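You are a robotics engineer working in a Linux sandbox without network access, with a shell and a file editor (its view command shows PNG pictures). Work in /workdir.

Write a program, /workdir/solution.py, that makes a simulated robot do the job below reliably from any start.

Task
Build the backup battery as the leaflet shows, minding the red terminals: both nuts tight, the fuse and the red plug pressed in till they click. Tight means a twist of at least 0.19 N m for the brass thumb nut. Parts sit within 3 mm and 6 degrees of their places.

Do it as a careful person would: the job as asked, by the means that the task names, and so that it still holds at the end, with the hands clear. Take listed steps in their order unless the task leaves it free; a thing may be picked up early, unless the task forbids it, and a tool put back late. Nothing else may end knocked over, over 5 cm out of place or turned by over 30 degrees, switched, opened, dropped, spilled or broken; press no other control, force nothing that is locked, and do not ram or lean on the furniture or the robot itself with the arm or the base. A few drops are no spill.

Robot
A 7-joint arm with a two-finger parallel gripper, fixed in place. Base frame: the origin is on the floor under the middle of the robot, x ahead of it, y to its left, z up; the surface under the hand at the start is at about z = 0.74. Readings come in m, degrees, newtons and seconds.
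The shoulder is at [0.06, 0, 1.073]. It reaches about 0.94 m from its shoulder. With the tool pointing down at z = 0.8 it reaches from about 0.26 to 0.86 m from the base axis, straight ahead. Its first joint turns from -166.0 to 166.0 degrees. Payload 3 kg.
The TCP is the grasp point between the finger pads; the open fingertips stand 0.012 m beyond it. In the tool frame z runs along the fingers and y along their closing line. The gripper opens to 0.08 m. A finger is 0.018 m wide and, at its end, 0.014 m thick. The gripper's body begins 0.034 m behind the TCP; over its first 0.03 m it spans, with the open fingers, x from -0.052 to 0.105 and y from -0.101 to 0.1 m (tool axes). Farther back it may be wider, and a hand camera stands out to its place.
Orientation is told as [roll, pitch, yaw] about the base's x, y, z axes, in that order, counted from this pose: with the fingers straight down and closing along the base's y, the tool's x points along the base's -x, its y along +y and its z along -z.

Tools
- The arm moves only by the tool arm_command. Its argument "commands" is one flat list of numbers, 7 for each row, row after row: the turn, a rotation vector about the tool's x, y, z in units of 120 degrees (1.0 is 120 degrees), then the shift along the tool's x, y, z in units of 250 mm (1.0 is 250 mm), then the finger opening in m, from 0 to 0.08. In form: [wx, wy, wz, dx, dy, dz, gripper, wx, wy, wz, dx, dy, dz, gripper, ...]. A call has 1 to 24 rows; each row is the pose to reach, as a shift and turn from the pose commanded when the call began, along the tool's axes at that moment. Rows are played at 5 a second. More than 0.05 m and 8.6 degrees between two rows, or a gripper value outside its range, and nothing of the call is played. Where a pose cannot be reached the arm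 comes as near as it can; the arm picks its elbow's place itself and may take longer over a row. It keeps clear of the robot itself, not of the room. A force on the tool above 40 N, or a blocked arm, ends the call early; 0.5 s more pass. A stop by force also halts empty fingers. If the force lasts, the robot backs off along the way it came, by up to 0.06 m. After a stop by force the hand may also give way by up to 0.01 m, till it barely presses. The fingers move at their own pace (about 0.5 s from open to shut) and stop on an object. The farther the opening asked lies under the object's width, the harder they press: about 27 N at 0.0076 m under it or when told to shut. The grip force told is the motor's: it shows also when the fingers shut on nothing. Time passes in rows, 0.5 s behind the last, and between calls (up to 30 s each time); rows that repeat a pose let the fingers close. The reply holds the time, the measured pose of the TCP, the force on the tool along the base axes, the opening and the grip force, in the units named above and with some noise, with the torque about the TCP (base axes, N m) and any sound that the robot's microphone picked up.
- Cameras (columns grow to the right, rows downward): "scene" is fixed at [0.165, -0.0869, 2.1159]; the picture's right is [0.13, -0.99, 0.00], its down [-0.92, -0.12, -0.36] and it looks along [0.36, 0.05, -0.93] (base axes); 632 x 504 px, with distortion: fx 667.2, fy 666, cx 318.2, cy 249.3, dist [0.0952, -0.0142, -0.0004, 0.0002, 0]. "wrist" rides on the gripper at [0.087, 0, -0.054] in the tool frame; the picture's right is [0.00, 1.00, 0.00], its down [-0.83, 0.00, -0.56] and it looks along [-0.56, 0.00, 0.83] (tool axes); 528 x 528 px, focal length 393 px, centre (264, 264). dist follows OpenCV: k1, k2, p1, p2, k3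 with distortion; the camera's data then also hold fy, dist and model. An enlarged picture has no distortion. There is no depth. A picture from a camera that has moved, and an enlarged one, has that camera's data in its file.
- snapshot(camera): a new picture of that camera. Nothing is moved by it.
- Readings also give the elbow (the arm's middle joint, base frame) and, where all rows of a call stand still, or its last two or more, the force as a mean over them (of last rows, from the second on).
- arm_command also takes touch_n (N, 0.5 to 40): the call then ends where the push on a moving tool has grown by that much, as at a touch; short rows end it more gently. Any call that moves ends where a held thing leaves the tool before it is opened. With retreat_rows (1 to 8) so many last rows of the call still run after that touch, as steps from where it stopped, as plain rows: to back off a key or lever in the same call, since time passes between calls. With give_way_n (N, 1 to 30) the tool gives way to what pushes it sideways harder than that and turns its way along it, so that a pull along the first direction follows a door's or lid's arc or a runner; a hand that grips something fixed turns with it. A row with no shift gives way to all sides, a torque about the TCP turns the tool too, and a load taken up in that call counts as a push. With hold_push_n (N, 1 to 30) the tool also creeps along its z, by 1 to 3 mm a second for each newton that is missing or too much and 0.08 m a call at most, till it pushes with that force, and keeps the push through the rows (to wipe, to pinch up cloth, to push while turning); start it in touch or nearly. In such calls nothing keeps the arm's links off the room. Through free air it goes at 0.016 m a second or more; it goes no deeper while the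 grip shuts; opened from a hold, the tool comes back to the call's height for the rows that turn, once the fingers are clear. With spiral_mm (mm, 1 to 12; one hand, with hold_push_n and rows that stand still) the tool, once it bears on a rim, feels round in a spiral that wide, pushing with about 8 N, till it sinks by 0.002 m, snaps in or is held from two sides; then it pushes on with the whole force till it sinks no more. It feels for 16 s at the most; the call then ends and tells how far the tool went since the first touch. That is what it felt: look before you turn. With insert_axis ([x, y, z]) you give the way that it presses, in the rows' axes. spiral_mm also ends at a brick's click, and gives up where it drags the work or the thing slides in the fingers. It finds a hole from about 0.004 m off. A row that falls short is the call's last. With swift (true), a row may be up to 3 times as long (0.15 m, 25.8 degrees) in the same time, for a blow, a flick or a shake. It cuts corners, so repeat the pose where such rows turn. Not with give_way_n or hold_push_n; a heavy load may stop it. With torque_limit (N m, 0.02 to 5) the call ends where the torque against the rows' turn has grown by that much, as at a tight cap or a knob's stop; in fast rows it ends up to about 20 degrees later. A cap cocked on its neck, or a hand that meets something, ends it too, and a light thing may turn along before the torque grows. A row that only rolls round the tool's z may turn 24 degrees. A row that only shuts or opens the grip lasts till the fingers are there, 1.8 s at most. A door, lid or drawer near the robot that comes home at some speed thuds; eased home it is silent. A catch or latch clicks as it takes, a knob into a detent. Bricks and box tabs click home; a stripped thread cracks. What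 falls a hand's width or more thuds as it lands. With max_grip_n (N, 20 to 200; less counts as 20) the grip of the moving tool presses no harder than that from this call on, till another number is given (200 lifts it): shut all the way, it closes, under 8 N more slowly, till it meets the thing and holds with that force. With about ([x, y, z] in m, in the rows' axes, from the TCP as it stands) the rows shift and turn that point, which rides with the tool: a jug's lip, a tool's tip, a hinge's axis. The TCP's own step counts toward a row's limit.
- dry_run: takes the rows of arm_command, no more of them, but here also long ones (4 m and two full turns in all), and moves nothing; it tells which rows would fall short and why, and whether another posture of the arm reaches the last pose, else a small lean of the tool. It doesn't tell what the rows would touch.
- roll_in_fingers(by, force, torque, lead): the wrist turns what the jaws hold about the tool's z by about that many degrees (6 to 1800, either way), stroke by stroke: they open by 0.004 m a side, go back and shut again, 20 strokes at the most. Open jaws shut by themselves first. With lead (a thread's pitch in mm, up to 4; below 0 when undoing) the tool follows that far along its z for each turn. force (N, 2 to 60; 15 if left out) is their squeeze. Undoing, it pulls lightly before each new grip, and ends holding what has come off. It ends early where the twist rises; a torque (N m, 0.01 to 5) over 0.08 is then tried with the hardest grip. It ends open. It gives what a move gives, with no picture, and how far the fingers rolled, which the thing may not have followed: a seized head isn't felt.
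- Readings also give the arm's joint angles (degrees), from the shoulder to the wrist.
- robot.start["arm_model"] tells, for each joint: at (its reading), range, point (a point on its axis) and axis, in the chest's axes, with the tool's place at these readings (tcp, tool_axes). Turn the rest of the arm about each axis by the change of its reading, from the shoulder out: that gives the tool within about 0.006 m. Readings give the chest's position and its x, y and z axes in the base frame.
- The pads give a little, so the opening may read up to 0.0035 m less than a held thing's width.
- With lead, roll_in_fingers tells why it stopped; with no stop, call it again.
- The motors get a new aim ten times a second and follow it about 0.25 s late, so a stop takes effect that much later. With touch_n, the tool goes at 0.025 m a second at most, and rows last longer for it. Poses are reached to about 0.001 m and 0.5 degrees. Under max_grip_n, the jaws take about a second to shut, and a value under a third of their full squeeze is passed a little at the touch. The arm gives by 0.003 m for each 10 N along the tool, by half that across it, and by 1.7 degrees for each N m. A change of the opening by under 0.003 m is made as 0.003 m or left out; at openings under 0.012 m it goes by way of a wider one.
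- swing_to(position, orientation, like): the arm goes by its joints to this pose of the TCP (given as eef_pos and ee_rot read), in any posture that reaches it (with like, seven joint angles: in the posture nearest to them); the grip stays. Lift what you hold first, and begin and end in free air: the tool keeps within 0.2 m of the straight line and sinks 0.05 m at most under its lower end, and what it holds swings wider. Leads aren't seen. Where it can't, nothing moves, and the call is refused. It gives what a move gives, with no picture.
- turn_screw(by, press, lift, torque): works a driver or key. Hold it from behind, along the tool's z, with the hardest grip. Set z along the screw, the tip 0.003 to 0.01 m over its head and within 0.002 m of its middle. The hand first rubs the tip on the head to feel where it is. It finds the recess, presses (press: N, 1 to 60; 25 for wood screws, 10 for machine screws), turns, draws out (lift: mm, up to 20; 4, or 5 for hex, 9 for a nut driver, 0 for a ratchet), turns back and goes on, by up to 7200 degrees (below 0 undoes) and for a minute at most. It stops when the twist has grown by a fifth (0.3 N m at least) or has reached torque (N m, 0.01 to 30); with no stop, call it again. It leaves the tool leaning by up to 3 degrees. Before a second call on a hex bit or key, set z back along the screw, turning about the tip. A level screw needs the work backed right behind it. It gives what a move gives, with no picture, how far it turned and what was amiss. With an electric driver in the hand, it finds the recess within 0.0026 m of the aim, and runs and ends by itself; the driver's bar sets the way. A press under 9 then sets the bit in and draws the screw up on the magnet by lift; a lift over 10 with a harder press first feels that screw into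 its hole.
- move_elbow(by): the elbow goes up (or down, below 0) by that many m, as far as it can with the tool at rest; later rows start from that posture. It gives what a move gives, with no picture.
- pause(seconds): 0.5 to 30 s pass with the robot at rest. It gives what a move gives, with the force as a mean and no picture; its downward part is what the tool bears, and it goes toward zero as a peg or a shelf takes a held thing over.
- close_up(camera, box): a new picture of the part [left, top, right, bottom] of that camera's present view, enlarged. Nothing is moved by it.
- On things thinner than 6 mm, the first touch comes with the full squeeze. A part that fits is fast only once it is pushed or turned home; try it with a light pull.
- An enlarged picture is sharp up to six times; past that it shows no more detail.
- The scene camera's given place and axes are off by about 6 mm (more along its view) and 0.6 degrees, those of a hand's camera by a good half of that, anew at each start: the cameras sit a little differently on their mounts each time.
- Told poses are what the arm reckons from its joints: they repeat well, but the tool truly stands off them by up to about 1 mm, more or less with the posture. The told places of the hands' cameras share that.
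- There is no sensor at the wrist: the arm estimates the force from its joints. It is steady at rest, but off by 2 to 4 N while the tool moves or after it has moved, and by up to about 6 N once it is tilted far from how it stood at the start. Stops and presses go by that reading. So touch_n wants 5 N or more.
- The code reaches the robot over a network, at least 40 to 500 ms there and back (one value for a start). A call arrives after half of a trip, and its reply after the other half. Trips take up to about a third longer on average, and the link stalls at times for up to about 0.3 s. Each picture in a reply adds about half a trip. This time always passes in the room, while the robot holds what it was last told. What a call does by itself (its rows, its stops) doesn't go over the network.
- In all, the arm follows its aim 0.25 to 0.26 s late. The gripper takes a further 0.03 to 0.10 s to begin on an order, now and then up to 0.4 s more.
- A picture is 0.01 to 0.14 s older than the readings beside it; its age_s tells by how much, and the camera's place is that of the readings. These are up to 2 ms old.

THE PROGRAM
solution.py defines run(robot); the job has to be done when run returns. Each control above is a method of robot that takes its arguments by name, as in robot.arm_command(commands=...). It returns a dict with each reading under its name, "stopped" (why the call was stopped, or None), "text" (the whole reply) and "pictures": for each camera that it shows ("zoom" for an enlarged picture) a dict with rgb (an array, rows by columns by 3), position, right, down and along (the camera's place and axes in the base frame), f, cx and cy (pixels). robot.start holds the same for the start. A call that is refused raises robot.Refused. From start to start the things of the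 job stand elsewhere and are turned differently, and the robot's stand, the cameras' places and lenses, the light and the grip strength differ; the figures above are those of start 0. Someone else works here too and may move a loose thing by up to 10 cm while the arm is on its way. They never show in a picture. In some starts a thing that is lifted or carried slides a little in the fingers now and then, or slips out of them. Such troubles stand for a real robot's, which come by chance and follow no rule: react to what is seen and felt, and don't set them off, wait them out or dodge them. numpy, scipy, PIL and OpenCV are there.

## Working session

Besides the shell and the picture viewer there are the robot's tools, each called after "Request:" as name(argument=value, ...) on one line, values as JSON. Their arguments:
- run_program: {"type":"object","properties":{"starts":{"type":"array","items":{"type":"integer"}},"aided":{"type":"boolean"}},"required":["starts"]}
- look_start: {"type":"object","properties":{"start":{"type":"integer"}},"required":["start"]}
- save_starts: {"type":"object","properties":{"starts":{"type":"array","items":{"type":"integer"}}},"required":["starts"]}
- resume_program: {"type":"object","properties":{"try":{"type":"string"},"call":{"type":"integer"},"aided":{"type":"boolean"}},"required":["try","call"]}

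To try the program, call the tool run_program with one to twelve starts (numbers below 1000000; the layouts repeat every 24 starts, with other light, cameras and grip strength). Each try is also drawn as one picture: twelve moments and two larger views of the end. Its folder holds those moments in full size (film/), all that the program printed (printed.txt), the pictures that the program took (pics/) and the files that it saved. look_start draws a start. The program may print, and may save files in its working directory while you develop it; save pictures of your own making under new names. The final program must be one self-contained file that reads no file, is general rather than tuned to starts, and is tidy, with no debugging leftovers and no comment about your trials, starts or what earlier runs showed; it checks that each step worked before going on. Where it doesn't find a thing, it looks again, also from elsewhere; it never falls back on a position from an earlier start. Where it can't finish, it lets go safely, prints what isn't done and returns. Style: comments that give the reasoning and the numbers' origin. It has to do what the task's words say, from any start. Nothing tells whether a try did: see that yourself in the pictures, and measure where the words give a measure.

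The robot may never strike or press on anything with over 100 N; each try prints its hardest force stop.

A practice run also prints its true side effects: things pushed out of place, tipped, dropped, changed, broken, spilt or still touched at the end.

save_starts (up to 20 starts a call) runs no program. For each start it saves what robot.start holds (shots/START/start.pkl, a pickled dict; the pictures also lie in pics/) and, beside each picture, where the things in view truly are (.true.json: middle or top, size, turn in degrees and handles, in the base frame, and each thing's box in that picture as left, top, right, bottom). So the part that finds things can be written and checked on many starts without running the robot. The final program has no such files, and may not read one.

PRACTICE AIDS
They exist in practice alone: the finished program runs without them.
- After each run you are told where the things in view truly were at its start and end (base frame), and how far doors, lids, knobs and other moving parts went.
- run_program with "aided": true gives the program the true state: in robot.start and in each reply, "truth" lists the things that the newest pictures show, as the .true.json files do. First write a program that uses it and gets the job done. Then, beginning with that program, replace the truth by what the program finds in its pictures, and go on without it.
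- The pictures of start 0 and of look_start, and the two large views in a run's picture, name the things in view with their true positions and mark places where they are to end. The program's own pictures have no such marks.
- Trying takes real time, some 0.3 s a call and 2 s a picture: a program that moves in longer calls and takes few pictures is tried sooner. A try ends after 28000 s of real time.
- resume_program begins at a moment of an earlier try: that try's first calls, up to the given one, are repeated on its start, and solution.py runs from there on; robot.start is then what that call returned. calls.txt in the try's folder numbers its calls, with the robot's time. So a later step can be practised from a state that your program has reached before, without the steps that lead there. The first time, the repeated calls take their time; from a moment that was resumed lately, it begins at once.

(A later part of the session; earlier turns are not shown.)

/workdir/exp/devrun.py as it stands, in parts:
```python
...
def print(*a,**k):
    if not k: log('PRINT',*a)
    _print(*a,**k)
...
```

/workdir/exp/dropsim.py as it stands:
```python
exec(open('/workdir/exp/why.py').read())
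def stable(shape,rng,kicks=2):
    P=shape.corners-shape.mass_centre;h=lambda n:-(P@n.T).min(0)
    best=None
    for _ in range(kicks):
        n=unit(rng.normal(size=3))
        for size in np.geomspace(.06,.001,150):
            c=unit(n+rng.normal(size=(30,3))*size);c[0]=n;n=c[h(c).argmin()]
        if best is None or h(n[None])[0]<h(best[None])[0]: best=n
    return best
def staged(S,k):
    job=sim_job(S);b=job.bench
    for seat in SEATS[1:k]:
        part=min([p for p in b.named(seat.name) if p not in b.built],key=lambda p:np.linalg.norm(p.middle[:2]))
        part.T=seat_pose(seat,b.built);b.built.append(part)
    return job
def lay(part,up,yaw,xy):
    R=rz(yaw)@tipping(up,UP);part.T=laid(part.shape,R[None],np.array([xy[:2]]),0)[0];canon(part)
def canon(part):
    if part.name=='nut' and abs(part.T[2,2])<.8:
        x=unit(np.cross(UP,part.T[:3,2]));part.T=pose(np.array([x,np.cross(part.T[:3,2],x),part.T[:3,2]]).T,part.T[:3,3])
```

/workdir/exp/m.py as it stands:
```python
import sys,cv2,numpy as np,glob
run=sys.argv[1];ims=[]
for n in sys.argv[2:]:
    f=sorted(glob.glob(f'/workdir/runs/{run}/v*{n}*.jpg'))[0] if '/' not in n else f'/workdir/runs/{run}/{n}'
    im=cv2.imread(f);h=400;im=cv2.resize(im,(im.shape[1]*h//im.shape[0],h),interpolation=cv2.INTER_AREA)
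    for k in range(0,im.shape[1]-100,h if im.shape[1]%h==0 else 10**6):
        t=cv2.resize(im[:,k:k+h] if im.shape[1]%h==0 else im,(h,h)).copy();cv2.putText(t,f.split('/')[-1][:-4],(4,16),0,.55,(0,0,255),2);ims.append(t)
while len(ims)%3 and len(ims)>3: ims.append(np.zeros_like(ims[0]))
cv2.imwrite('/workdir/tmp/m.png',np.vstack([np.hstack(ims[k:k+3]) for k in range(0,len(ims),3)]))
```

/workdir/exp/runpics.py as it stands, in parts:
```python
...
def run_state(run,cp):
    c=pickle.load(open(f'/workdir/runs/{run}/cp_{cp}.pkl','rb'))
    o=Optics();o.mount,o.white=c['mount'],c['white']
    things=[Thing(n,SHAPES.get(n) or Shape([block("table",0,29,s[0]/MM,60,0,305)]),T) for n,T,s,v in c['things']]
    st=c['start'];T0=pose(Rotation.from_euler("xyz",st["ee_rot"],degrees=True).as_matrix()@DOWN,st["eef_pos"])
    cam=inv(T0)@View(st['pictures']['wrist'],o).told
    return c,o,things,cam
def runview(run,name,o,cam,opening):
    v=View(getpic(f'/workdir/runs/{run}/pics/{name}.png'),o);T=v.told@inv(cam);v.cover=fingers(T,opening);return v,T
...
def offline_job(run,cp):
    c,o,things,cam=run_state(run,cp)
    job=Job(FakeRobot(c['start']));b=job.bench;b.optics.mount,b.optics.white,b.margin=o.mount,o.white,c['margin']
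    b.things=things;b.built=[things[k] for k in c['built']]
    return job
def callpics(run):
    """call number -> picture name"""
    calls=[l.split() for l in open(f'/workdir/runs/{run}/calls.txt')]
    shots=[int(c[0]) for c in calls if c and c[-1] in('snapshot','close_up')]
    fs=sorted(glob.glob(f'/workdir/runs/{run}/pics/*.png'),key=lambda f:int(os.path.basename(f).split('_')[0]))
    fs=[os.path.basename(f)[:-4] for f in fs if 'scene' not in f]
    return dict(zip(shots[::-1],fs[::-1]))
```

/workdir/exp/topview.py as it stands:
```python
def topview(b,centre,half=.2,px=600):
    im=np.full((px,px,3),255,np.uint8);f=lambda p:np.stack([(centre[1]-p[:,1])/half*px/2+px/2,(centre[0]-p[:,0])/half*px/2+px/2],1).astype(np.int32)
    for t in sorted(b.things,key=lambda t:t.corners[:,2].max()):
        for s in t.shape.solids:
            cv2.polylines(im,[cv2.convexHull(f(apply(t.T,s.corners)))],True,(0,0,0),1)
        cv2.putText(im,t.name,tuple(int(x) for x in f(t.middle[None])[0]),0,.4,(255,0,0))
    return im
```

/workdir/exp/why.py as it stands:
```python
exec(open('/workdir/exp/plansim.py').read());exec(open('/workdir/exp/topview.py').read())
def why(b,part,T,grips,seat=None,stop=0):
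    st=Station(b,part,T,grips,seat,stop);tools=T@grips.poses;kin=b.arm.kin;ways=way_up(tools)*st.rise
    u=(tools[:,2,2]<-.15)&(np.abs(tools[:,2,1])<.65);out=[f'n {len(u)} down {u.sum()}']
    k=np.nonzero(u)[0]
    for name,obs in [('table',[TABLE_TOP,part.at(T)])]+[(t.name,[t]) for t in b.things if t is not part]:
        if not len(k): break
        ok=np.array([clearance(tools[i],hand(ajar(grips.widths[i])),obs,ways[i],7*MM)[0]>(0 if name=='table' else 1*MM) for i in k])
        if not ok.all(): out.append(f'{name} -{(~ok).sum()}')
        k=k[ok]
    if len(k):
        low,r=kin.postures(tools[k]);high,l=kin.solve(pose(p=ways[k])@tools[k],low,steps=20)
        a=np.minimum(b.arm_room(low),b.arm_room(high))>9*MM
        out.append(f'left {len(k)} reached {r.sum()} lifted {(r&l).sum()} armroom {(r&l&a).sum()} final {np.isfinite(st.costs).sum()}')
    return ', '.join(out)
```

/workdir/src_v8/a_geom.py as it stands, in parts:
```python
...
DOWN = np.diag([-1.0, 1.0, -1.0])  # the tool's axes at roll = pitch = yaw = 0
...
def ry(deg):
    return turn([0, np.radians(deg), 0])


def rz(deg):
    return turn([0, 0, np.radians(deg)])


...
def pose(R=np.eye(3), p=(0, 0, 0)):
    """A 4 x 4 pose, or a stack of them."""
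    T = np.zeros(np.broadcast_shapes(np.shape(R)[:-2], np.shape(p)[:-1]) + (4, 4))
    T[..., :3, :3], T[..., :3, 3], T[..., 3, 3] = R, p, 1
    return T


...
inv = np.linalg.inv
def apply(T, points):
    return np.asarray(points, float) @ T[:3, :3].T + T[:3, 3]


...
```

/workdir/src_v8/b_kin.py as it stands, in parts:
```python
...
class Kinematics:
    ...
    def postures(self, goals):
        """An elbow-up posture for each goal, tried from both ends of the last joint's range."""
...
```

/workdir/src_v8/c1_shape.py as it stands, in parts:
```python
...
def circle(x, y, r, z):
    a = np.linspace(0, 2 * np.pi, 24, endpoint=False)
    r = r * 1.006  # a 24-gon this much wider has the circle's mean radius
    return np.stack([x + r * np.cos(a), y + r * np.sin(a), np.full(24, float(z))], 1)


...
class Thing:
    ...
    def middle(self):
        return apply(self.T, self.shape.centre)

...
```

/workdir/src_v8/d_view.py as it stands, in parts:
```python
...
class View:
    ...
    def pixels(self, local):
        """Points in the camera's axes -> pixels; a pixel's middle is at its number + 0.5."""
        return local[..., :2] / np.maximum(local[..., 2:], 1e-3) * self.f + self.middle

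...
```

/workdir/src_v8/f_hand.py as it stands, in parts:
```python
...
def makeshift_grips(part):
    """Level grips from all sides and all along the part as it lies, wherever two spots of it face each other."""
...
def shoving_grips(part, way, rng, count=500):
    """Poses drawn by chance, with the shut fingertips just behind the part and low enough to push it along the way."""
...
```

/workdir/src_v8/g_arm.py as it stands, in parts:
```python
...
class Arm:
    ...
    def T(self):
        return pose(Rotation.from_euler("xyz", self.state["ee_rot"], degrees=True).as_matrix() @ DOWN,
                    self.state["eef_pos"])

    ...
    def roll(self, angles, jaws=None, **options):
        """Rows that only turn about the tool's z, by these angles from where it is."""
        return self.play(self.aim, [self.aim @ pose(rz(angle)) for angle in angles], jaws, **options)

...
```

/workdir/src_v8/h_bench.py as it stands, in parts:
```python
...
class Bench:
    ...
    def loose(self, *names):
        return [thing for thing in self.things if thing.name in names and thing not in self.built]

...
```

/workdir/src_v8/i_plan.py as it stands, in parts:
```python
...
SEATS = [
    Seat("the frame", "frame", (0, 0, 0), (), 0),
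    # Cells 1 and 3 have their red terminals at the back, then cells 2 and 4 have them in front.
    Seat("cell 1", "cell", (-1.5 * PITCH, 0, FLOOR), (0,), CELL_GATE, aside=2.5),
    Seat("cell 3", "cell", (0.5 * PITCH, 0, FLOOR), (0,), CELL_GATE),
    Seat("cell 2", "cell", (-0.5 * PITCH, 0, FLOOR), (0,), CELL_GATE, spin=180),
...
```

Request:
run_program(starts=[99,104,102,107,101,103])

```text
start 99: the program ran to its end; ended at 1639 s after 1120 calls; force stops 0; side effects: none; picture: runs/035_start99/film.png
truly, at the start (base frame, m): battery frame middle [0.548, 0.4, 0.821], turned -40.0 degrees; blue battery cell middle [0.689, 0.493, 0.79], turned -111.0 degrees; blue battery cell middle [0.266, 0.459, 0.79], turned 124.0 degrees; blue battery cell middle [0.409, 0.352, 0.79], turned 14.0 degrees; blue battery cell middle [0.359, 0.431, 0.79], turned 44.0 degrees; green cell divider middle [0.381, 0.598, 0.796], turned -40.0 degrees; orange cell link middle [0.485, 0.321, 0.753], turned 22.0 degrees; green cell divider middle [0.414, 0.571, 0.796], turned -40.0 degrees; orange cell link middle [0.614, 0.564, 0.753], turned -25.0 degrees; green cell divider middle [0.443, 0.547, 0.796], turned -40.0 degrees; orange cell link middle [0.513, 0.176, 0.753], turned 110.0 degrees; black battery lid middle [0.807, 0.28, 0.78], turned 125.0 degrees; brass thumb nut middle [0.703, 0.131, 0.748], turned 165.0 degrees; brass thumb nut middle [0.736, 0.543, 0.748], turned 146.0 degrees; yellow fuse middle [0.632, 0.448, 0.744], turned 63.0 degrees; red isolator plug middle [0.441, 0.181, 0.749], turned 129.0 degrees
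truly, at the end (base frame, m): battery frame middle [0.535, 0.386, 0.821], turned -34.0 degrees; blue battery cell middle [0.574, 0.361, 0.799], turned 146.0 degrees; blue battery cell middle [0.523, 0.395, 0.799], turned 146.0 degrees; blue battery cell middle [0.549, 0.378, 0.799], turned -34.0 degrees; blue battery cell middle [0.497, 0.412, 0.799], turned -34.0 degrees; black battery lid middle [0.536, 0.387, 0.878], turned -34.0 degrees; brass thumb nut middle [0.478, 0.424, 0.893], turned 103.0 degrees; brass thumb nut middle [0.593, 0.348, 0.893], turned -113.0 degrees; yellow fuse middle [0.506, 0.408, 0.903], turned -34.0 degrees; red isolator plug middle [0.566, 0.367, 0.906], turned -35.0 degrees; link board middle [0.629, 0.262, 0.747], turned -45.0 degrees; lid rest middle [0.769, 0.313, 0.756], turned -45.0 degrees; fuse block middle [0.732, 0.209, 0.748], turned -45.0 degrees; divider rack middle [0.412, 0.572, 0.755], turned -40.0 degrees
the left divider: the divider has shifted in the fingers
the left front link: the link seems to have been moved
the left front link: the link isn't where it was
the left nut: the nut isn't where it was
The battery is built.

start 104: the program ran to its end; ended at 1436 s after 893 calls; force stops 1, the hardest at 68 N; side effects: none; picture: runs/035_start104/film.png
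truly, at the start (base frame, m): battery frame middle [0.532, 0.563, 0.821], turned 38.0 degrees; blue battery cell middle [0.548, 0.368, 0.79], turned 125.0 degrees; blue battery cell middle [0.186, 0.59, 0.79], turned 57.0 degrees; blue battery cell middle [0.454, 0.315, 0.79], turned 144.0 degrees; blue battery cell middle [0.267, 0.575, 0.79], turned 143.0 degrees; green cell divider middle [0.353, 0.671, 0.796], turned -74.0 degrees; orange cell link middle [0.523, 0.267, 0.757], turned -56.0 degrees; green cell divider middle [0.364, 0.63, 0.796], turned -74.0 degrees; orange cell link middle [0.661, 0.527, 0.753], turned 71.0 degrees; green cell divider middle [0.375, 0.594, 0.796], turned -74.0 degrees; orange cell link middle [0.661, 0.128, 0.753], turned 135.0 degrees; black battery lid middle [0.822, 0.371, 0.769], turned -157.0 degrees; brass thumb nut middle [0.635, 0.475, 0.748], turned 104.0 degrees; brass thumb nut middle [0.877, 0.261, 0.748], turned -134.0 degrees; yellow fuse middle [0.427, 0.435, 0.744], turned 144.0 degrees; red isolator plug middle [0.616, 0.407, 0.749], turned -164.0 degrees
truly, at the end (base frame, m): battery frame middle [0.531, 0.563, 0.821], turned 38.0 degrees; blue battery cell middle [0.543, 0.573, 0.799], turned 38.0 degrees; blue battery cell middle [0.495, 0.536, 0.799], turned 38.0 degrees; blue battery cell middle [0.518, 0.554, 0.799], turned -142.0 degrees; blue battery cell middle [0.567, 0.592, 0.799], turned -142.0 degrees; black battery lid middle [0.531, 0.564, 0.878], turned 38.0 degrees; brass thumb nut middle [0.476, 0.521, 0.893], turned -18.0 degrees; brass thumb nut middle [0.585, 0.606, 0.893], turned -142.0 degrees; yellow fuse middle [0.427, 0.435, 0.744], turned 144.0 degrees; red isolator plug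 middle [0.616, 0.407, 0.749], turned -164.0 degrees; backup battery leaflet middle [0.593, 0.881, 0.873], turned -38.0 degrees; divider rack middle [0.364, 0.631, 0.755], turned -74.0 degrees
the battery: the hand has no room
the right nut: the nut seems to have been moved
the right nut: the nut isn't where it was
the fuse: the hand has no room
the fuse: the hand has no room
the fuse: the hand has no room
the fuse: the hand has no room
the fuse: the hand has no room
the fuse: the hand has no room
the fuse: the hand has no room
the fuse: the hand has no room
the fuse: the hand has no room
the fuse: the hand has no room
the fuse: the hand has no room
the fuse: the hand has no room
the fuse: the hand has no room
the fuse: the hand has no room
the fuse: the hand has no room
Given up: the fuse isn't in its place.
Not done: the fuse, the plug.

start 102: the program ran to its end; ended at 1644 s after 1005 calls; force stops 0; side effects: none; picture: runs/035_start102/film.png
truly, at the start (base frame, m): battery frame middle [0.42, 0.36, 0.821], turned 52.0 degrees; blue battery cell middle [0.274, 0.432, 0.79], turned 101.0 degrees; blue battery cell middle [0.242, 0.75, 0.79], turned -9.0 degrees; blue battery cell middle [0.264, 0.572, 0.79], turned 127.0 degrees; blue battery cell middle [0.19, 0.471, 0.79], turned -90.0 degrees; green cell divider middle [0.325, 0.688, 0.796], turned -49.0 degrees; orange cell link middle [0.466, 0.603, 0.753], turned -70.0 degrees; green cell divider middle [0.353, 0.656, 0.796], turned -49.0 degrees; orange cell link middle [0.585, 0.537, 0.753], turned 108.0 degrees; green cell divider middle [0.377, 0.628, 0.796], turned -49.0 degrees; orange cell link middle [0.573, 0.398, 0.758], turned -8.0 degrees; black battery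 lid middle [0.784, 0.402, 0.764], turned -45.0 degrees; brass thumb nut middle [0.398, 0.52, 0.748], turned 175.0 degrees; brass thumb nut middle [0.639, 0.124, 0.748], turned -1.0 degrees; yellow fuse middle [0.655, 0.587, 0.744], turned -121.0 degrees; red isolator plug middle [0.544, 0.574, 0.749], turned -76.0 degrees
truly, at the end (base frame, m): battery frame middle [0.42, 0.361, 0.821], turned 51.0 degrees; blue battery cell middle [0.391, 0.325, 0.799], turned 51.0 degrees; blue battery cell middle [0.411, 0.349, 0.799], turned -129.0 degrees; blue battery cell middle [0.449, 0.396, 0.799], turned -129.0 degrees; blue battery cell middle [0.43, 0.372, 0.799], turned 51.0 degrees; green cell divider middle [0.401, 0.337, 0.813], turned -129.0 degrees; green cell divider middle [0.42, 0.36, 0.813], turned -129.0 degrees; green cell divider middle [0.44, 0.384, 0.813], turned 51.0 degrees; black battery lid middle [0.42, 0.362, 0.878], turned 51.0 degrees; brass thumb nut middle [0.376, 0.307, 0.893], turned -110.0 degrees; brass thumb nut middle [0.463, 0.414, 0.893], turned -23.0 degrees; yellow fuse middle [0.398, 0.333, 0.903], turned 51.0 degrees; red isolator plug middle [0.443, 0.39, 0.906], turned 51.0 degrees; link board middle [0.559, 0.332, 0.747], turned -45.0 degrees; fuse block middle [0.661, 0.279, 0.748], turned -45.0 degrees; lid rest middle [0.696, 0.378, 0.756], turned -43.0 degrees
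the fuse: the fuse isn't where it was
the plug: the plug lies otherwise than it seemed
the plug: the plug can't be made out from there
the plug: the plug lies otherwise than it seemed
the plug: the plug lies otherwise than it seemed
The battery is built.

start 107: the program ran to its end; ended at 3186 s after 1633 calls; force stops 0; side effects: none; picture: runs/035_start107/film.png
truly, at the start (base frame, m): battery frame middle [0.639, 0.009, 0.821], turned -80.0 degrees; blue battery cell middle [0.448, 0.26, 0.79], turned 132.0 degrees; blue battery cell middle [0.526, 0.06, 0.79], turned -128.0 degrees; blue battery cell middle [0.547, 0.22, 0.79], turned 59.0 degrees; blue battery cell middle [0.756, 0.177, 0.79], turned 48.0 degrees; green cell divider middle [0.646, 0.265, 0.796], turned -79.0 degrees; orange cell link middle [0.45, -0.133, 0.753], turned 122.0 degrees; green cell divider middle [0.654, 0.223, 0.796], turned -79.0 degrees; orange cell link middle [0.679, -0.356, 0.753], turned 163.0 degrees; green cell divider middle [0.661, 0.186, 0.796], turned -79.0 degrees; orange cell link middle [0.524, -0.201, 0.753], turned -1.0 degrees; black battery lid middle [0.923, -0.128, 0.768], turned 61.0 degrees; brass thumb nut middle [0.522, 0.0, 0.748], turned 153.0 degrees; brass thumb nut middle [0.458, -0.208, 0.748], turned -40.0 degrees; yellow fuse middle [0.551, -0.291, 0.744], turned 21.0 degrees; red isolator plug middle [0.426, 0.017, 0.749], turned 104.0 degrees
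truly, at the end (base frame, m): battery frame middle [0.646, -0.004, 0.821], turned -84.0 degrees; blue battery cell middle [0.647, -0.019, 0.799], turned -84.0 degrees; blue battery cell middle [0.644, 0.011, 0.799], turned 96.0 degrees; blue battery cell middle [0.641, 0.041, 0.799], turned -84.0 degrees; orange cell link middle [0.625, 0.024, 0.853], turned -84.0 degrees; green cell divider middle [0.642, 0.026, 0.813], turned -84.0 degrees; orange cell link middle [0.631, -0.036, 0.853], turned -84.0 degrees; green cell divider middle [0.645, -0.004, 0.813], turned 96.0 degrees; orange cell link middle [0.664, -0.002, 0.853], turned -84.0 degrees; black battery lid middle [0.974, -0.098, 0.764], turned 100.0 degrees; brass thumb nut middle [0.522, 0.0, 0.748], turned 153.0 degrees; yellow fuse middle [0.551, -0.291, 0.744], turned 21.0 degrees; lid rest middle [0.849, -0.174, 0.756], turned -68.0 degrees; backup battery leaflet middle [0.944, 0.233, 0.873], turned -86.0 degrees; fuse block middle [0.615, -0.27, 0.748], turned -90.0 degrees
cell 3: the cell slipped out of the fingers
cell 4: the grip on the cell failed
cell 4: the grip on the cell failed
cell 4: the grip on the cell failed
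cell 4: the cell lies otherwise than it seemed
cell 4: the grip on the cell failed
cell 4: a rack is nowhere to be seen
cell 4: a divider lies 0.032 m from where it was
cell 4: the divider isn't where it was
cell 4: a divider lies 0.025 m from where it was
cell 4: the grip on the cell failed
cell 4: a divider lies 0.075 m from where it was
cell 4: the grip on the cell failed
cell 4: the cell lies otherwise than it seemed
cell 4: a divider lies 0.025 m from where it was
cell 4: the cell lies otherwise than it seemed
cell 4: the fingers met something on the way to the cell
cell 4: the divider can't be made out from there
cell 4: a divider lies 0.011 m from where it was
cell 4: the cell slipped out of the fingers
the right divider: the divider slipped out of the fingers
the right divider: the fingers met something on the way to the divider
the right divider: the fingers met something on the way to the divider
the right divider: the fingers met something on the way to the divider
the right divider: it doesn't sit right
the lid: the lid slipped out of the fingers
the lid: the grip on the lid failed
the lid: the hand has no room
the lid: the hand has no room
the lid: the hand has no room
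the lid: the hand has no room
the lid: the hand has no room
the lid: the hand has no room
the lid: the hand has no room
the lid: the hand has no room
the lid: the hand has no room
the lid: the hand has no room
Given up: the lid isn't in its place.
Not done: the lid, the left nut, the right nut, the fuse, the plug.

start 101: the program ran to its end; ended at 772 s after 452 calls; force stops 0; side effects: none; picture: runs/035_start101/film.png
truly, at the start (base frame, m): battery frame middle [0.475, 0.504, 0.821], turned -43.0 degrees; blue battery cell middle [0.247, 0.384, 0.79], turned 19.0 degrees; blue battery cell middle [0.389, 0.734, 0.79], turned 46.0 degrees; blue battery cell middle [0.398, 0.421, 0.79], turned 133.0 degrees; blue battery cell middle [0.16, 0.586, 0.79], turned 86.0 degrees; green cell divider middle [0.232, 0.642, 0.796], turned -17.0 degrees; orange cell link middle [0.26, 0.482, 0.753], turned 87.0 degrees; green cell divider middle [0.272, 0.63, 0.796], turned -17.0 degrees; orange cell link middle [0.565, 0.155, 0.753], turned -180.0 degrees; green cell divider middle [0.308, 0.619, 0.796], turned -17.0 degrees; orange cell link middle [0.711, 0.204, 0.753], turned -55.0 degrees; black battery lid middle [0.569, 0.625, 0.764], turned 126.0 degrees; brass thumb nut middle [0.364, 0.353, 0.748], turned 139.0 degrees; brass thumb nut middle [0.655, 0.123, 0.748], turned -122.0 degrees; yellow fuse middle [0.52, 0.234, 0.744], turned -110.0 degrees; red isolator plug middle [0.427, 0.352, 0.749], turned -121.0 degrees
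truly, at the end (base frame, m): battery frame middle [0.475, 0.504, 0.821], turned -43.0 degrees; blue battery cell middle [0.486, 0.493, 0.799], turned -43.0 degrees; blue battery cell middle [0.487, 0.802, 0.753], turned 137.0 degrees; blue battery cell middle [0.442, 0.536, 0.799], turned -43.0 degrees; blue battery cell middle [0.464, 0.514, 0.799], turned 137.0 degrees; green cell divider middle [0.232, 0.642, 0.796], turned -17.0 degrees; orange cell link middle [0.26, 0.482, 0.753], turned 87.0 degrees; green cell divider middle [0.272, 0.63, 0.796], turned -17.0 degrees; orange cell link middle [0.565, 0.155, 0.753], turned -180.0 degrees; green cell divider middle [0.308, 0.619, 0.796], turned -17.0 degrees; orange cell link middle [0.711, 0.204, 0.753], turned -55.0 degrees; black battery lid middle [0.569, 0.625, 0.764], turned 126.0 degrees; brass thumb nut middle [0.364, 0.353, 0.748], turned 139.0 degrees; brass thumb nut middle [0.655, 0.123, 0.748], turned -122.0 degrees; yellow fuse middle [0.52, 0.234, 0.744], turned -110.0 degrees; red isolator plug middle [0.427, 0.352, 0.749], turned -121.0 degrees
cell 2: the cell slipped out of the fingers
cell 2: the cell slipped out of the fingers
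cell 2: the cell slipped out of the fingers
cell 2: the cell slipped out of the fingers
cell 4: the hand has no room
cell 4: the hand has no room
cell 4: the hand has no room
cell 4: the hand has no room
cell 4: the hand has no room
cell 4: the hand has no room
cell 4: the hand has no room
cell 4: the hand has no room
cell 4: the hand has no room
cell 4: the hand has no room
cell 4: the hand has no room
cell 4: the hand has no room
cell 4: the hand has no room
cell 4: the hand has no room
cell 4: the hand has no room
Given up: cell 4 isn't in its place.
Not done: cell 4, the left divider, the middle divider, the right divider, the rear link, the left front link, the right front link, the lid, the left nut, the right nut, the fuse, the plug.

start 103: the program ran to its end; ended at 1296 s after 966 calls; force stops 0; side effects: none; picture: runs/035_start103/film.png
truly, at the start (base frame, m): battery frame middle [0.633, -0.004, 0.821], turned -93.0 degrees; blue battery cell middle [0.744, 0.073, 0.79], turned 30.0 degrees; blue battery cell middle [0.446, 0.01, 0.79], turned -155.0 degrees; blue battery cell middle [0.476, 0.112, 0.79], turned -92.0 degrees; blue battery cell middle [0.605, 0.324, 0.79], turned 54.0 degrees; green cell divider middle [0.716, 0.28, 0.796], turned -104.0 degrees; orange cell link middle [0.567, -0.337, 0.753], turned -54.0 degrees; green cell divider middle [0.705, 0.239, 0.796], turned -104.0 degrees; orange cell link middle [0.505, 0.048, 0.753], turned 56.0 degrees; green cell divider middle [0.697, 0.202, 0.796], turned -104.0 degrees; orange cell link middle [0.522, -0.211, 0.75], turned -52.0 degrees; black battery lid middle [0.801, -0.254, 0.768], turned -175.0 degrees; brass thumb nut middle [0.431, -0.161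, 0.748], turned -38.0 degrees; brass thumb nut middle [0.516, -0.007, 0.748], turned -89.0 degrees; yellow fuse middle [0.722, -0.094, 0.744], turned -107.0 degrees; red isolator plug middle [0.493, -0.078, 0.749], turned -65.0 degrees
truly, at the end (base frame, m): battery frame middle [0.631, -0.004, 0.821], turned -93.0 degrees; black battery lid middle [0.632, -0.005, 0.878], turned -93.0 degrees; brass thumb nut middle [0.628, -0.072, 0.893], turned -115.0 degrees; yellow fuse middle [0.634, 0.031, 0.903], turned -91.0 degrees; red isolator plug middle [0.63, -0.04, 0.906], turned -93.0 degrees; link board middle [0.536, -0.167, 0.747], turned -83.0 degrees; backup battery leaflet middle [0.895, 0.107, 0.873], turned -87.0 degrees; fuse block middle [0.615, -0.27, 0.748], turned -90.0 degrees; lid rest middle [0.727, -0.271, 0.756], turned -91.0 degrees; divider rack middle [0.705, 0.239, 0.755], turned -104.0 degrees
The battery is built.
```

```bash
cd /workdir && cp -r src src_v8
sed -n '/checkpoint 2 /,$p' runs/035_start101/log.txt | cut -c1-200 | grep -v "battery 0\.[4-9]" | head -64
```

```text
[ 110  169.4] checkpoint 2 real 182
[ 110  169.4]   SITS NOT [ 204.73 -110.04   -8.18]mm [ -0.    -0.   -90.58]deg
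[ 110  169.4]   SITS NOT [271.88 154.49  -8.18]mm [ -0.    -0.   -50.87]deg
[ 110  169.4] plan cell 2 at [0.16 0.59 0.79] w 56.0 tcp [-0.61  0.   81.77] lean 6>6 seat cost 0.2 0.6s
[ 116  177.7]   inspect [0.56 0.48] [-0.31 -0.   -0.  ]mm [0.   0.   0.19]deg lift -0.0 tilt 0
[ 125  188.6]    ! arm_command stopped in row 3: the held thing left the tool; the commanded pose is now the measured one F [-1.0, 1.3, -0.6] g 0.0 None []
[ 126  191.5]   recover cell [0.16 0.59 0.79] shows (np.float64(0.8772786192244325), np.float64(0.779265690126735))
[ 135  202.0]   found [0.17 0.68 0.75] [0.81 0.68] lift -0.0 tilt 90
[ 135  202.0] PRINT cell 2: the cell slipped out of the fingers
[ 135  202.0]   SITS NOT [ 204.73 -110.04   -8.18]mm [ -0.    -0.   -90.58]deg
[ 135  202.0]   SITS NOT [299.45 126.95   5.32]mm [ 44.32  81.86 -44.32]deg
[ 135  202.0] plan cell 2 at [0.39 0.73 0.79] w 56.0 tcp [-0.61  0.   81.77] lean 6>6 seat cost 0.2 0.3s
[ 140  209.7]   inspect [0.72 0.47] [-0.49 -0.4   0.  ]mm [-0.    0.   -0.11]deg lift 0.0 tilt 0
[ 150  222.5]   load 0.58 [-0.32 -0.13 -0.04]mm [0.18 0.13 0.07]deg g 0.0561 30.4
[ 152  224.8]    ! swing_to the held thing left the tool; the commanded pose is now the measured one F [-0.9, 0.9, 0.2] g 0.0 thud ['heard: thud']
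[ 153  229.5]   recover cell [0.42 0.68 0.79] shows (np.float64(0.8355347320789598), np.float64(0.4154535562017528))
[ 162  240.5]   found [0.49 0.8  0.75] [0.9  0.65] lift -0.0 tilt 90
[ 162  240.5] PRINT cell 2: the cell slipped out of the fingers
[ 162  240.5]   SITS NOT [299.45 126.95   5.32]mm [ 44.32  81.86 -44.32]deg
[ 162  240.5]   SITS NOT [ 128.85 -226.26    5.32]mm [ 0.06 90.   -0.06]deg
[ 162  240.5] plan cell 2 at [0.17 0.68 0.75] w 56.0 tcp [-5.52  0.   77.79] lean 18>72 table [0.1  0.51 0.74] tilt 0>0 cost 0.2 4.2s
[ 167  255.0]   inspect [0.71 0.56] [0.   0.22 0.41]mm [ 0.2 -0.   0. ]deg lift -0.0 tilt 90
[ 177  267.9]   load 0.42 [-0.   -0.27 -0.49]mm [ 0.08 -0.01 -0.  ]deg g 0.0561 30.3
[ 182  276.1]   load 0.50 [-0.23  0.16 -0.97]mm [-0.06  0.16 -0.12]deg g 0.0561 29.8
[ 188  284.7]   SITS NOT [ 128.85 -226.26    5.32]mm [ 0.06 90.   -0.06]deg
[ 188  284.7]   SITS NOT [261.38 254.28  -8.8 ]mm [  -0.26    0.16 -137.05]deg
[ 188  284.7] plan cell 2 at [0.1  0.51 0.79] w 56.0 tcp [-0.61  0.   81.77] lean 6>6 seat cost 0.2 0.6s
[ 194  291.1]   inspect [0.6  0.49] [0.2  0.04 0.62]mm [ 0.19  0.15 -0.07]deg lift -0.0 tilt 0
[ 203  301.6]    ! arm_command stopped in row 3: the held thing left the tool; the commanded pose is now the measured one F [-0.4, 0.0, -1.1] g 0.0 None []
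[ 204  304.7]   recover cell [0.1  0.51 0.79] shows (np.float64(0.0), np.float64(0.0))
[ 213  315.5]   found [0.1  0.44 0.77] [0.77 0.64] lift -0.0 tilt 90
[ 213  315.5] PRINT cell 2: the cell slipped out of the fingers
[ 213  315.5]   SITS NOT [ 128.85 -226.26    5.32]mm [ 0.06 90.   -0.06]deg
[ 213  315.5]   SITS NOT [247.3  265.82  19.82]mm [  40.89 -101.59 -101.59]deg
[ 213  315.5] plan cell 2 at [0.1  0.44 0.77] w 27.0 tcp [ 0.    2.66 50.87] lean 18>72 table [0.1  0.51 0.74] tilt 0>0 cost 1.5 3.6s
[ 218  325.8]   inspect [0.67 0.59] [ 0.01 -0.95 -0.06]mm [-0.29  0.05  0.03]deg lift -1.0 tilt 90
[ 228  338.6]   load 0.41 [0.38 0.6  0.27]mm [0.18 0.12 0.06]deg g 0.027 29.6
[ 230  340.4]    ! swing_to the held thing left the tool; the commanded pose is now the measured one F [-0.3, -2.6, -1.9] g 0.0 None []
[ 231  345.2]   recover cell [0.07 0.52 0.8 ] shows (np.float64(0.0), np.float64(0.0))
[ 240  355.6]   found [0.13 0.62 0.75] [0.89 0.73] lift -0.0 tilt 90
[ 240  355.6] PRINT cell 2: the cell slipped out of the fingers
[ 240  355.6]   SITS NOT [ 128.85 -226.26    5.32]mm [ 0.06 90.   -0.06]deg
[ 240  355.6]   SITS NOT [302.02 192.3    5.32]mm [ 57.45  76.07 -57.45]deg
[ 240  355.6] plan cell 2 at [0.13 0.62 0.75] w 56.0 tcp [-5.77  0.   54.39] lean 6>6 table [0.05 0.51 0.75] tilt 90>90 cost 0.6 4.4s
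[ 245  367.7]   inspect [0.91 0.68] [ 0.    0.04 -0.18]mm [ 0.06 -0.    0.  ]deg lift -0.0 tilt 90
[ 255  380.3]   load 0.62 [-0.05 -0.41  0.93]mm [0.09 0.24 0.18]deg g 0.0561 30.4
[ 259  385.8]   load 0.65 [ 0.04  0.11 -0.1 ]mm [ 0.07  0.15 -0.06]deg g 0.0561 30.0
[ 265  394.0]   SITS NOT [ 128.85 -226.26    5.32]mm [ 0.06 90.   -0.06]deg
[ 265  394.0]   SITS NOT [297.81 287.66   5.89]mm [ 102.2    40.07 -102.44]deg
[ 265  394.0] plan cell 2 at [0.1  0.51 0.75] w 56.0 tcp [-6.54  0.   81.89] lean 42>48 table [0.1  0.51 0.74] tilt 0>0 cost 0.5 6.3s
[ 271  404.0]   inspect [0.94 0.72] [ 0.57  0.55 -0.91]mm [-0.03  0.11  0.07]deg lift -0.0 tilt 90
[ 281  415.9]   load 0.76 [ 0.31 -0.25  0.07]mm [-0.23 -0.14  0.33]deg g 0.0561 30.2
[ 285  424.5]   load 0.60 [-0.71  0.38 -1.22]mm [ 0.01 -0.44 -0.19]deg g 0.0561 29.5
[ 291  433.3]   SITS NOT [ 128.85 -226.26    5.32]mm [ 0.06 90.   -0.06]deg
[ 291  433.3]   SITS NOT [260.24 254.45  -8.29]mm [ 0.1   0.28 42.82]deg
[ 291  433.3] plan cell 2 at [0.1  0.51 0.79] w 56.0 tcp [-0.61  0.   81.77] lean 6>6 seat cost 0.2 0.3s
[ 296  442.0]   inspect [0.76 0.67] [-0.42 -0.8   0.11]mm [-0.19 -0.22  0.05]deg lift -0.0 tilt 0
[ 306  454.0]   load 0.78 [-0.47 -0.61  0.57]mm [-0.42  0.49 -0.12]deg g 0.0561 30.1
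[ 310  460.6]   load 0.68 [-0.17 -0.16 -0.72]mm [ 0.04 -0.04  0.16]deg g 0.0561 30.1
[ 310  460.6]   battery 0.39 [-0.41  0.19 -0.32]mm [-0.02  0.02 -0.03]deg
[ 313  467.5]   load 0.74 [0.54 0.33 1.1 ]mm [-0.03 -0.27  0.11]deg g 0.0561 30.2
[ 329  482.5]   sits [-1.42  0.1   2.2 ]mm [ 0.19  0.78 -0.28]deg
[ 329  482.5] VERIFY cell 2 True 0.58 0.47
[ 329  482.5] checkpoint 3 real 429
```

```bash
cd /workdir && sed -n '/checkpoint 3 /,$p' runs/035_start101/log.txt | cut -c1-200 | grep -v "SITS NOT" | head -12; cat > tmp/d4.py <<'E'
exec(open('/workdir/exp/dropsim.py').read())
job=offline_job('035_start101','3');b=job.bench;b.travel=lambda T,q:None;P=job.planner;seat=SEATS[4]
p=b.loose('cell')[0];g=P.grips['cell']+makeshift_grips(p)
print(p.middle.round(3),p.T[:3,2],why(b,p,p.T,g))
for angle in range(0,360,40):
    g=shoving_grips(p,rz(angle)[:,0],b.rng);print(angle,why(b,p,p.T,g))
cv2.imwrite('tmp/m.png',topview(b,p.middle,.35))
kin=b.arm.kin
for lean in (0,15,30,45,60,75):
  for flip in (0,180):
    rs=np.arange(.7,1.1,.005);T=np.array([pose(rz(0)@ry(-lean)@rz(flip)@DOWN,(r,0,.76)) for r in rs]);ok=kin.postures(T)[1]
    print(lean,flip,rs[ok].max() if ok.any() else None,end=' | ')
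E
time python3 tmp/d4.py; cat src/b_kin.py
```

```text
[ 329  482.5] checkpoint 3 real 429
[ 329  482.5] plan cell 4 NONE 0.3s
[ 329  482.5]   recover cell [0.49 0.8  0.75] shows (np.float64(0.46812494828823653), np.float64(1.0432744992395793))
[ 339  494.8]   found [0.49 0.8  0.75] [0.91 0.64] lift -0.0 tilt 90
[ 339  494.8] plan cell 4 NONE 0.2s
[ 339  494.8] PRINT cell 4: the hand has no room
[ 339  494.8] plan cell 4 NONE 0.3s
[ 339  494.8]   recover cell [0.49 0.8  0.75] shows (np.float64(0.46812494828823653), np.float64(1.0432744992395793))
[ 347  513.9]   found [0.49 0.8  0.75] [0.91 0.61] lift -0.0 tilt 90
[ 347  513.9] plan cell 4 NONE 0.2s
[ 347  513.9] PRINT cell 4: the hand has no room
[ 347  513.9] plan cell 4 NONE 0.2s
[0.487 0.802 0.753] [-0.731  0.682 -0.   ] n 1464 down 909, table -316, leaflet -593
0 n 500 down 500, table -222, leaflet -108, divider -1, lid -10, left 159 reached 28 lifted 28 armroom 4 final 4
40 n 500 down 500, table -253, leaflet -77, frame -4, divider -1, lid -21, left 144 reached 52 lifted 52 armroom 8 final 8
80 n 500 down 500, table -223, leaflet -106, frame -7, lid -43, left 121 reached 51 lifted 49 armroom 6 final 6
120 n 500 down 500, table -222, leaflet -212, frame -6, lid -39, left 21 reached 7 lifted 7 armroom 1 final 1
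160 n 500 down 500, table -222, leaflet -278
200 n 500 down 500, table -206, leaflet -294
240 n 500 down 500, table -224, leaflet -276
280 n 500 down 500, table -192, leaflet -308
320 n 500 down 500, table -195, leaflet -241, left 64 reached 0 lifted 0 armroom 0 final 0
0 0 0.8600000000000001 | 0 180 0.8600000000000001 | 15 0 0.9050000000000001 | 15 180 0.9050000000000001 | 30 0 0.9350000000000002 | 30 180 0.9350000000000002 | 45 0 0.9500000000000002 | 45 180 0.9500000000000002 | 60 0 0.9350000000000002 | 60 180 0.9350000000000002 | 75 0 None | 75 180 None | 
# ---------------------------------------------------------------- arm kinematics

class Kinematics:
    """The arm as robot.start["arm_model"] gives it; works on batches of postures (degrees)."""

    def __init__(self, start):
        model = start["arm_model"]
        chest = pose(np.array(start["chest axes"], float).T, start["chest position"])
        self.at = np.array(model["at"], float)
        self.lo, self.hi = np.array(model["range"], float).T
        self.points = apply(chest, model["point"])
        self.axes = unit(np.array(model["axis"], float) @ chest[:3, :3].T)
        axes = Rotation.from_matrix(np.array(model["tool_axes"], float).T).as_matrix()
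        self.tool = chest @ pose(axes, model["tcp"])
        self.cross = np.array([np.cross(np.eye(3), a) for a in self.axes])

    def forward(self, q):
        """Tool poses, and each joint's point and axis."""
        q = np.radians(np.atleast_2d(q) - self.at)
        n = len(q)
        R, t = np.tile(np.eye(3), (n, 1, 1)), np.zeros((n, 3))
        points, axes = np.empty((n, 7, 3)), np.empty((n, 7, 3))
        for j in range(7):
            points[:, j] = R @ self.points[j] + t
            axes[:, j] = R @ self.axes[j]
            K, a = self.cross[j], q[:, j, None, None]
            R = R @ (np.eye(3) + np.sin(a) * K + (1 - np.cos(a)) * (K @ K))
            t = points[:, j] - R @ self.points[j]
        T = np.tile(np.eye(4), (n, 1, 1))
        T[:, :3, :3] = R @ self.tool[:3, :3]
        T[:, :3, 3] = R @ self.tool[:3, 3] + t
        return T, points, axes

    def solve(self, goals, seeds, steps=40, margin=6.0, relax=0.0):
        """Damped least squares from the seeds. relax draws the spare freedom to an upright elbow
        and away from the joints' ends. Returns the postures and which of them reach."""
        goals = np.asarray(goals).reshape(-1, 4, 4)
        q = np.array(np.broadcast_to(seeds, (len(goals), 7)), float)
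        lo, hi = self.lo + margin, self.hi - margin
        for k in range(steps + 1):
            T, points, axes = self.forward(q)
            dp = goals[:, :3, 3] - T[:, :3, 3]
            dw = Rotation.from_matrix(goals[:, :3, :3] @ T[:, :3, :3].transpose(0, 2, 1)).as_rotvec()
            if k == steps:
                break
            error = np.concatenate([dp, 0.3 * dw], 1)
            error *= np.minimum(1, 0.15 / (np.linalg.norm(error, axis=1, keepdims=True) + 1e-9))
            J = np.concatenate([np.cross(axes, T[:, None, :3, 3] - points), 0.3 * axes], 2).transpose(0, 2, 1)
            wish = np.zeros_like(q)
            if relax and k < steps - 6:
                wish = np.clip(lo + 25 - q, 0, None) - np.clip(q - hi + 25, 0, None)
                wish[:, 2] -= 0.3 * q[:, 2]
                wish = np.radians(wish) * relax
            rest = error - (J @ wish[..., None])[..., 0]
            Jt = J.transpose(0, 2, 1)
            step = wish + (Jt @ np.linalg.solve(J @ Jt + 2e-4 * np.eye(6), rest[..., None]))[..., 0]
            q = np.clip(q + np.degrees(step), lo, hi)
        return q, (np.linalg.norm(dp, axis=1) < 0.001) & (np.linalg.norm(dw, axis=1) < 0.006)

    def postures(self, goals):
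        """An elbow-up posture for each goal, tried from both ends of the last joint's range."""
        goals = np.asarray(goals).reshape(-1, 4, 4)
        wrists = goals[:, :3, 3] - 0.2 * goals[:, :3, 2]
        seeds = np.tile([0.0, 15, 0, 110, 0, 60, 0], (len(goals), 1))
        seeds[:, 0] = np.degrees(np.arctan2(wrists[:, 1], wrists[:, 0] - self.points[0, 0]))
        seeds[:, 6] = -45
        T = self.forward(seeds)[0]
        local = T[:, :3, :3].transpose(0, 2, 1) @ goals[:, :3, :3]
        roll = np.degrees(np.arctan2(local[:, 1, 0] - local[:, 0, 1], local[:, 0, 0] + local[:, 1, 1]))
        seeds[:, 6] = np.clip(-45 + roll, self.lo[6] + 10, self.hi[6] - 10)
        return self.solve(goals, seeds, relax=0.3)

    def room(self, q):
        """Degrees left to the nearest joint end."""
        return np.minimum(q - self.lo, self.hi - q).min(-1)

real	0m7.314s
user	0m6.903s
sys	0m0.423s
```

View /workdir/tmp/m.png

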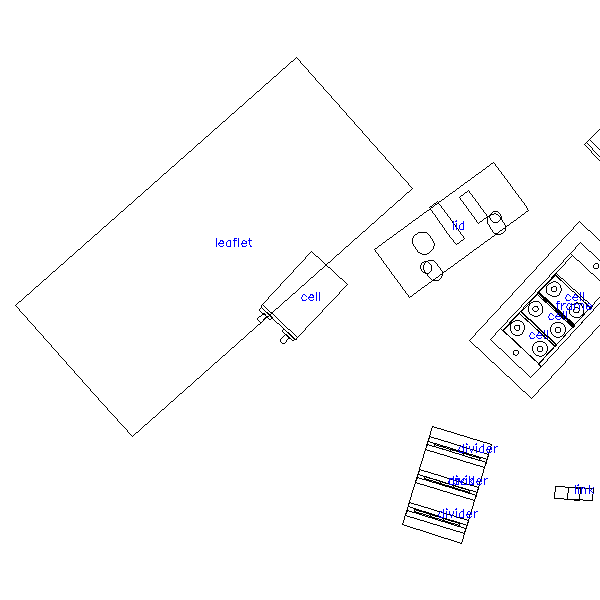

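```bash
cd /workdir && python3 exp/m.py 035_start101 0339_found 0347_found && ls runs/035_start101/film | head -20
```

```text
00_0s.png
01_24s.png
02_84s.png
03_108s.png
04_142s.png
05_180s.png
06_237s.png
07_299s.png
08_371s.png
09_459s.png
10_621s.png
11_772s.png
```

View /workdir/tmp/m.png

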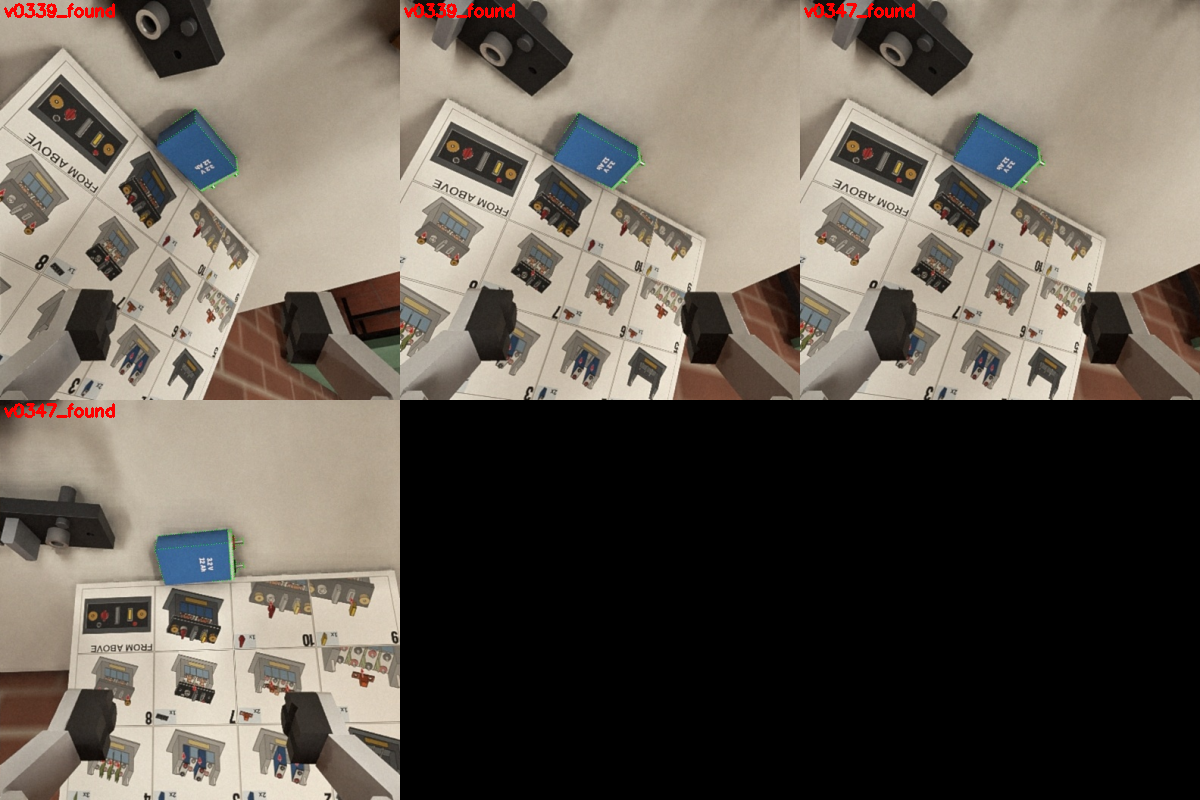

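```bash
cd /workdir && cat exp/dev.py | head -40; cat > tmp/d4.py <<'E'
exec(open('/workdir/exp/dropsim.py').read())
run='035_start101';c,o,things,cam=run_state(run,'0');L=[t for t in things if t.name=='leaflet'][0]
cp=callpics(run);ims=[]
for n in [min(k for k in cp if k>=m) for m in (8,14,137,155,335,345)]:
    v,T=runview(run,cp[n],o,cam,.08);im=v.rgb.copy();w=L.shape.size[0]/2
    P=apply(L.T,np.array([(-w,0,0),(w,0,0),(w,0,.297),(-w,0,.297)]));P=np.vstack([np.linspace(a,b,40) for a,b in zip(P,np.roll(P,-1,0))])
    loc=apply(inv(v.camera),P);uv=v.pixels(loc[loc[:,2]>.02])
    for u in uv: cv2.circle(im,tuple(int(x) for x in u),2,(0,255,0),-1)
    im=cv2.resize(im,(400,400));cv2.putText(im,str(n),(4,16),0,.6,(255,0,0),2);ims.append(im)
cv2.imwrite('tmp/m.png',np.vstack([np.hstack(ims[:3]),np.hstack(ims[3:])])[...,::-1])
E
python3 tmp/d4.py
```

```text
TRUE={'battery frame':'frame','blue battery cell':'cell','green cell divider':'divider','orange cell link':'link','black battery lid':'lid','brass thumb nut':'nut','yellow fuse':'fuse','red isolator plug':'plug','link board':'rail','fuse block':'holder','lid rest':'stand'}
def draw(view,things,others=(),scale=1):
    im=cv2.resize(view.rgb,None,fx=scale,fy=scale,interpolation=cv2.INTER_CUBIC)
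    for th in things:
        o=Outline(th,view,.001,others,count=1500)
        if len(o.points):
            for u in o.uv*scale: im[int(u[1]):int(u[1])+scale,int(u[0]):int(u[0])+scale]=(0,255,0) if th.name!='divider' else (255,0,255)
    return im
def versus(th,truth):
    c=[t for t in truth if TRUE.get(t['name'])==th.name]
    tilt=angle_between(th.T[:3,2],UP)
    s=f"{th.name:7s} {th.middle.round(3)} yaw {heading(th.T[:3,0]):5.0f} tilt {tilt:4.0f} lift {th.lift*1e3:4.1f}"
    if c:
        t=min(c,key=lambda t:np.linalg.norm(th.middle-t['centre']))
        s+=f" | err {((th.middle-t['centre'])*1e3).round(1)} yaw {t['yaw']:.0f} tilt {t['tilt']}"
    return s
def draw_belief(view,th,others=(),scale=2,spread=.5):
    im=cv2.resize(view.rgb,None,fx=scale,fy=scale,interpolation=cv2.INTER_CUBIC)
    o=Outline(th,view,3*spread*MM,others)
    if len(o.points):
        w,b=o.match(np.zeros(len(o.points)),spread*MM)
        for u,x in zip(o.uv*scale,b): cv2.circle(im,(int(u[0]),int(u[1])),2,(0,int(255*x),int(255*(1-x))),-1)
    return im
```

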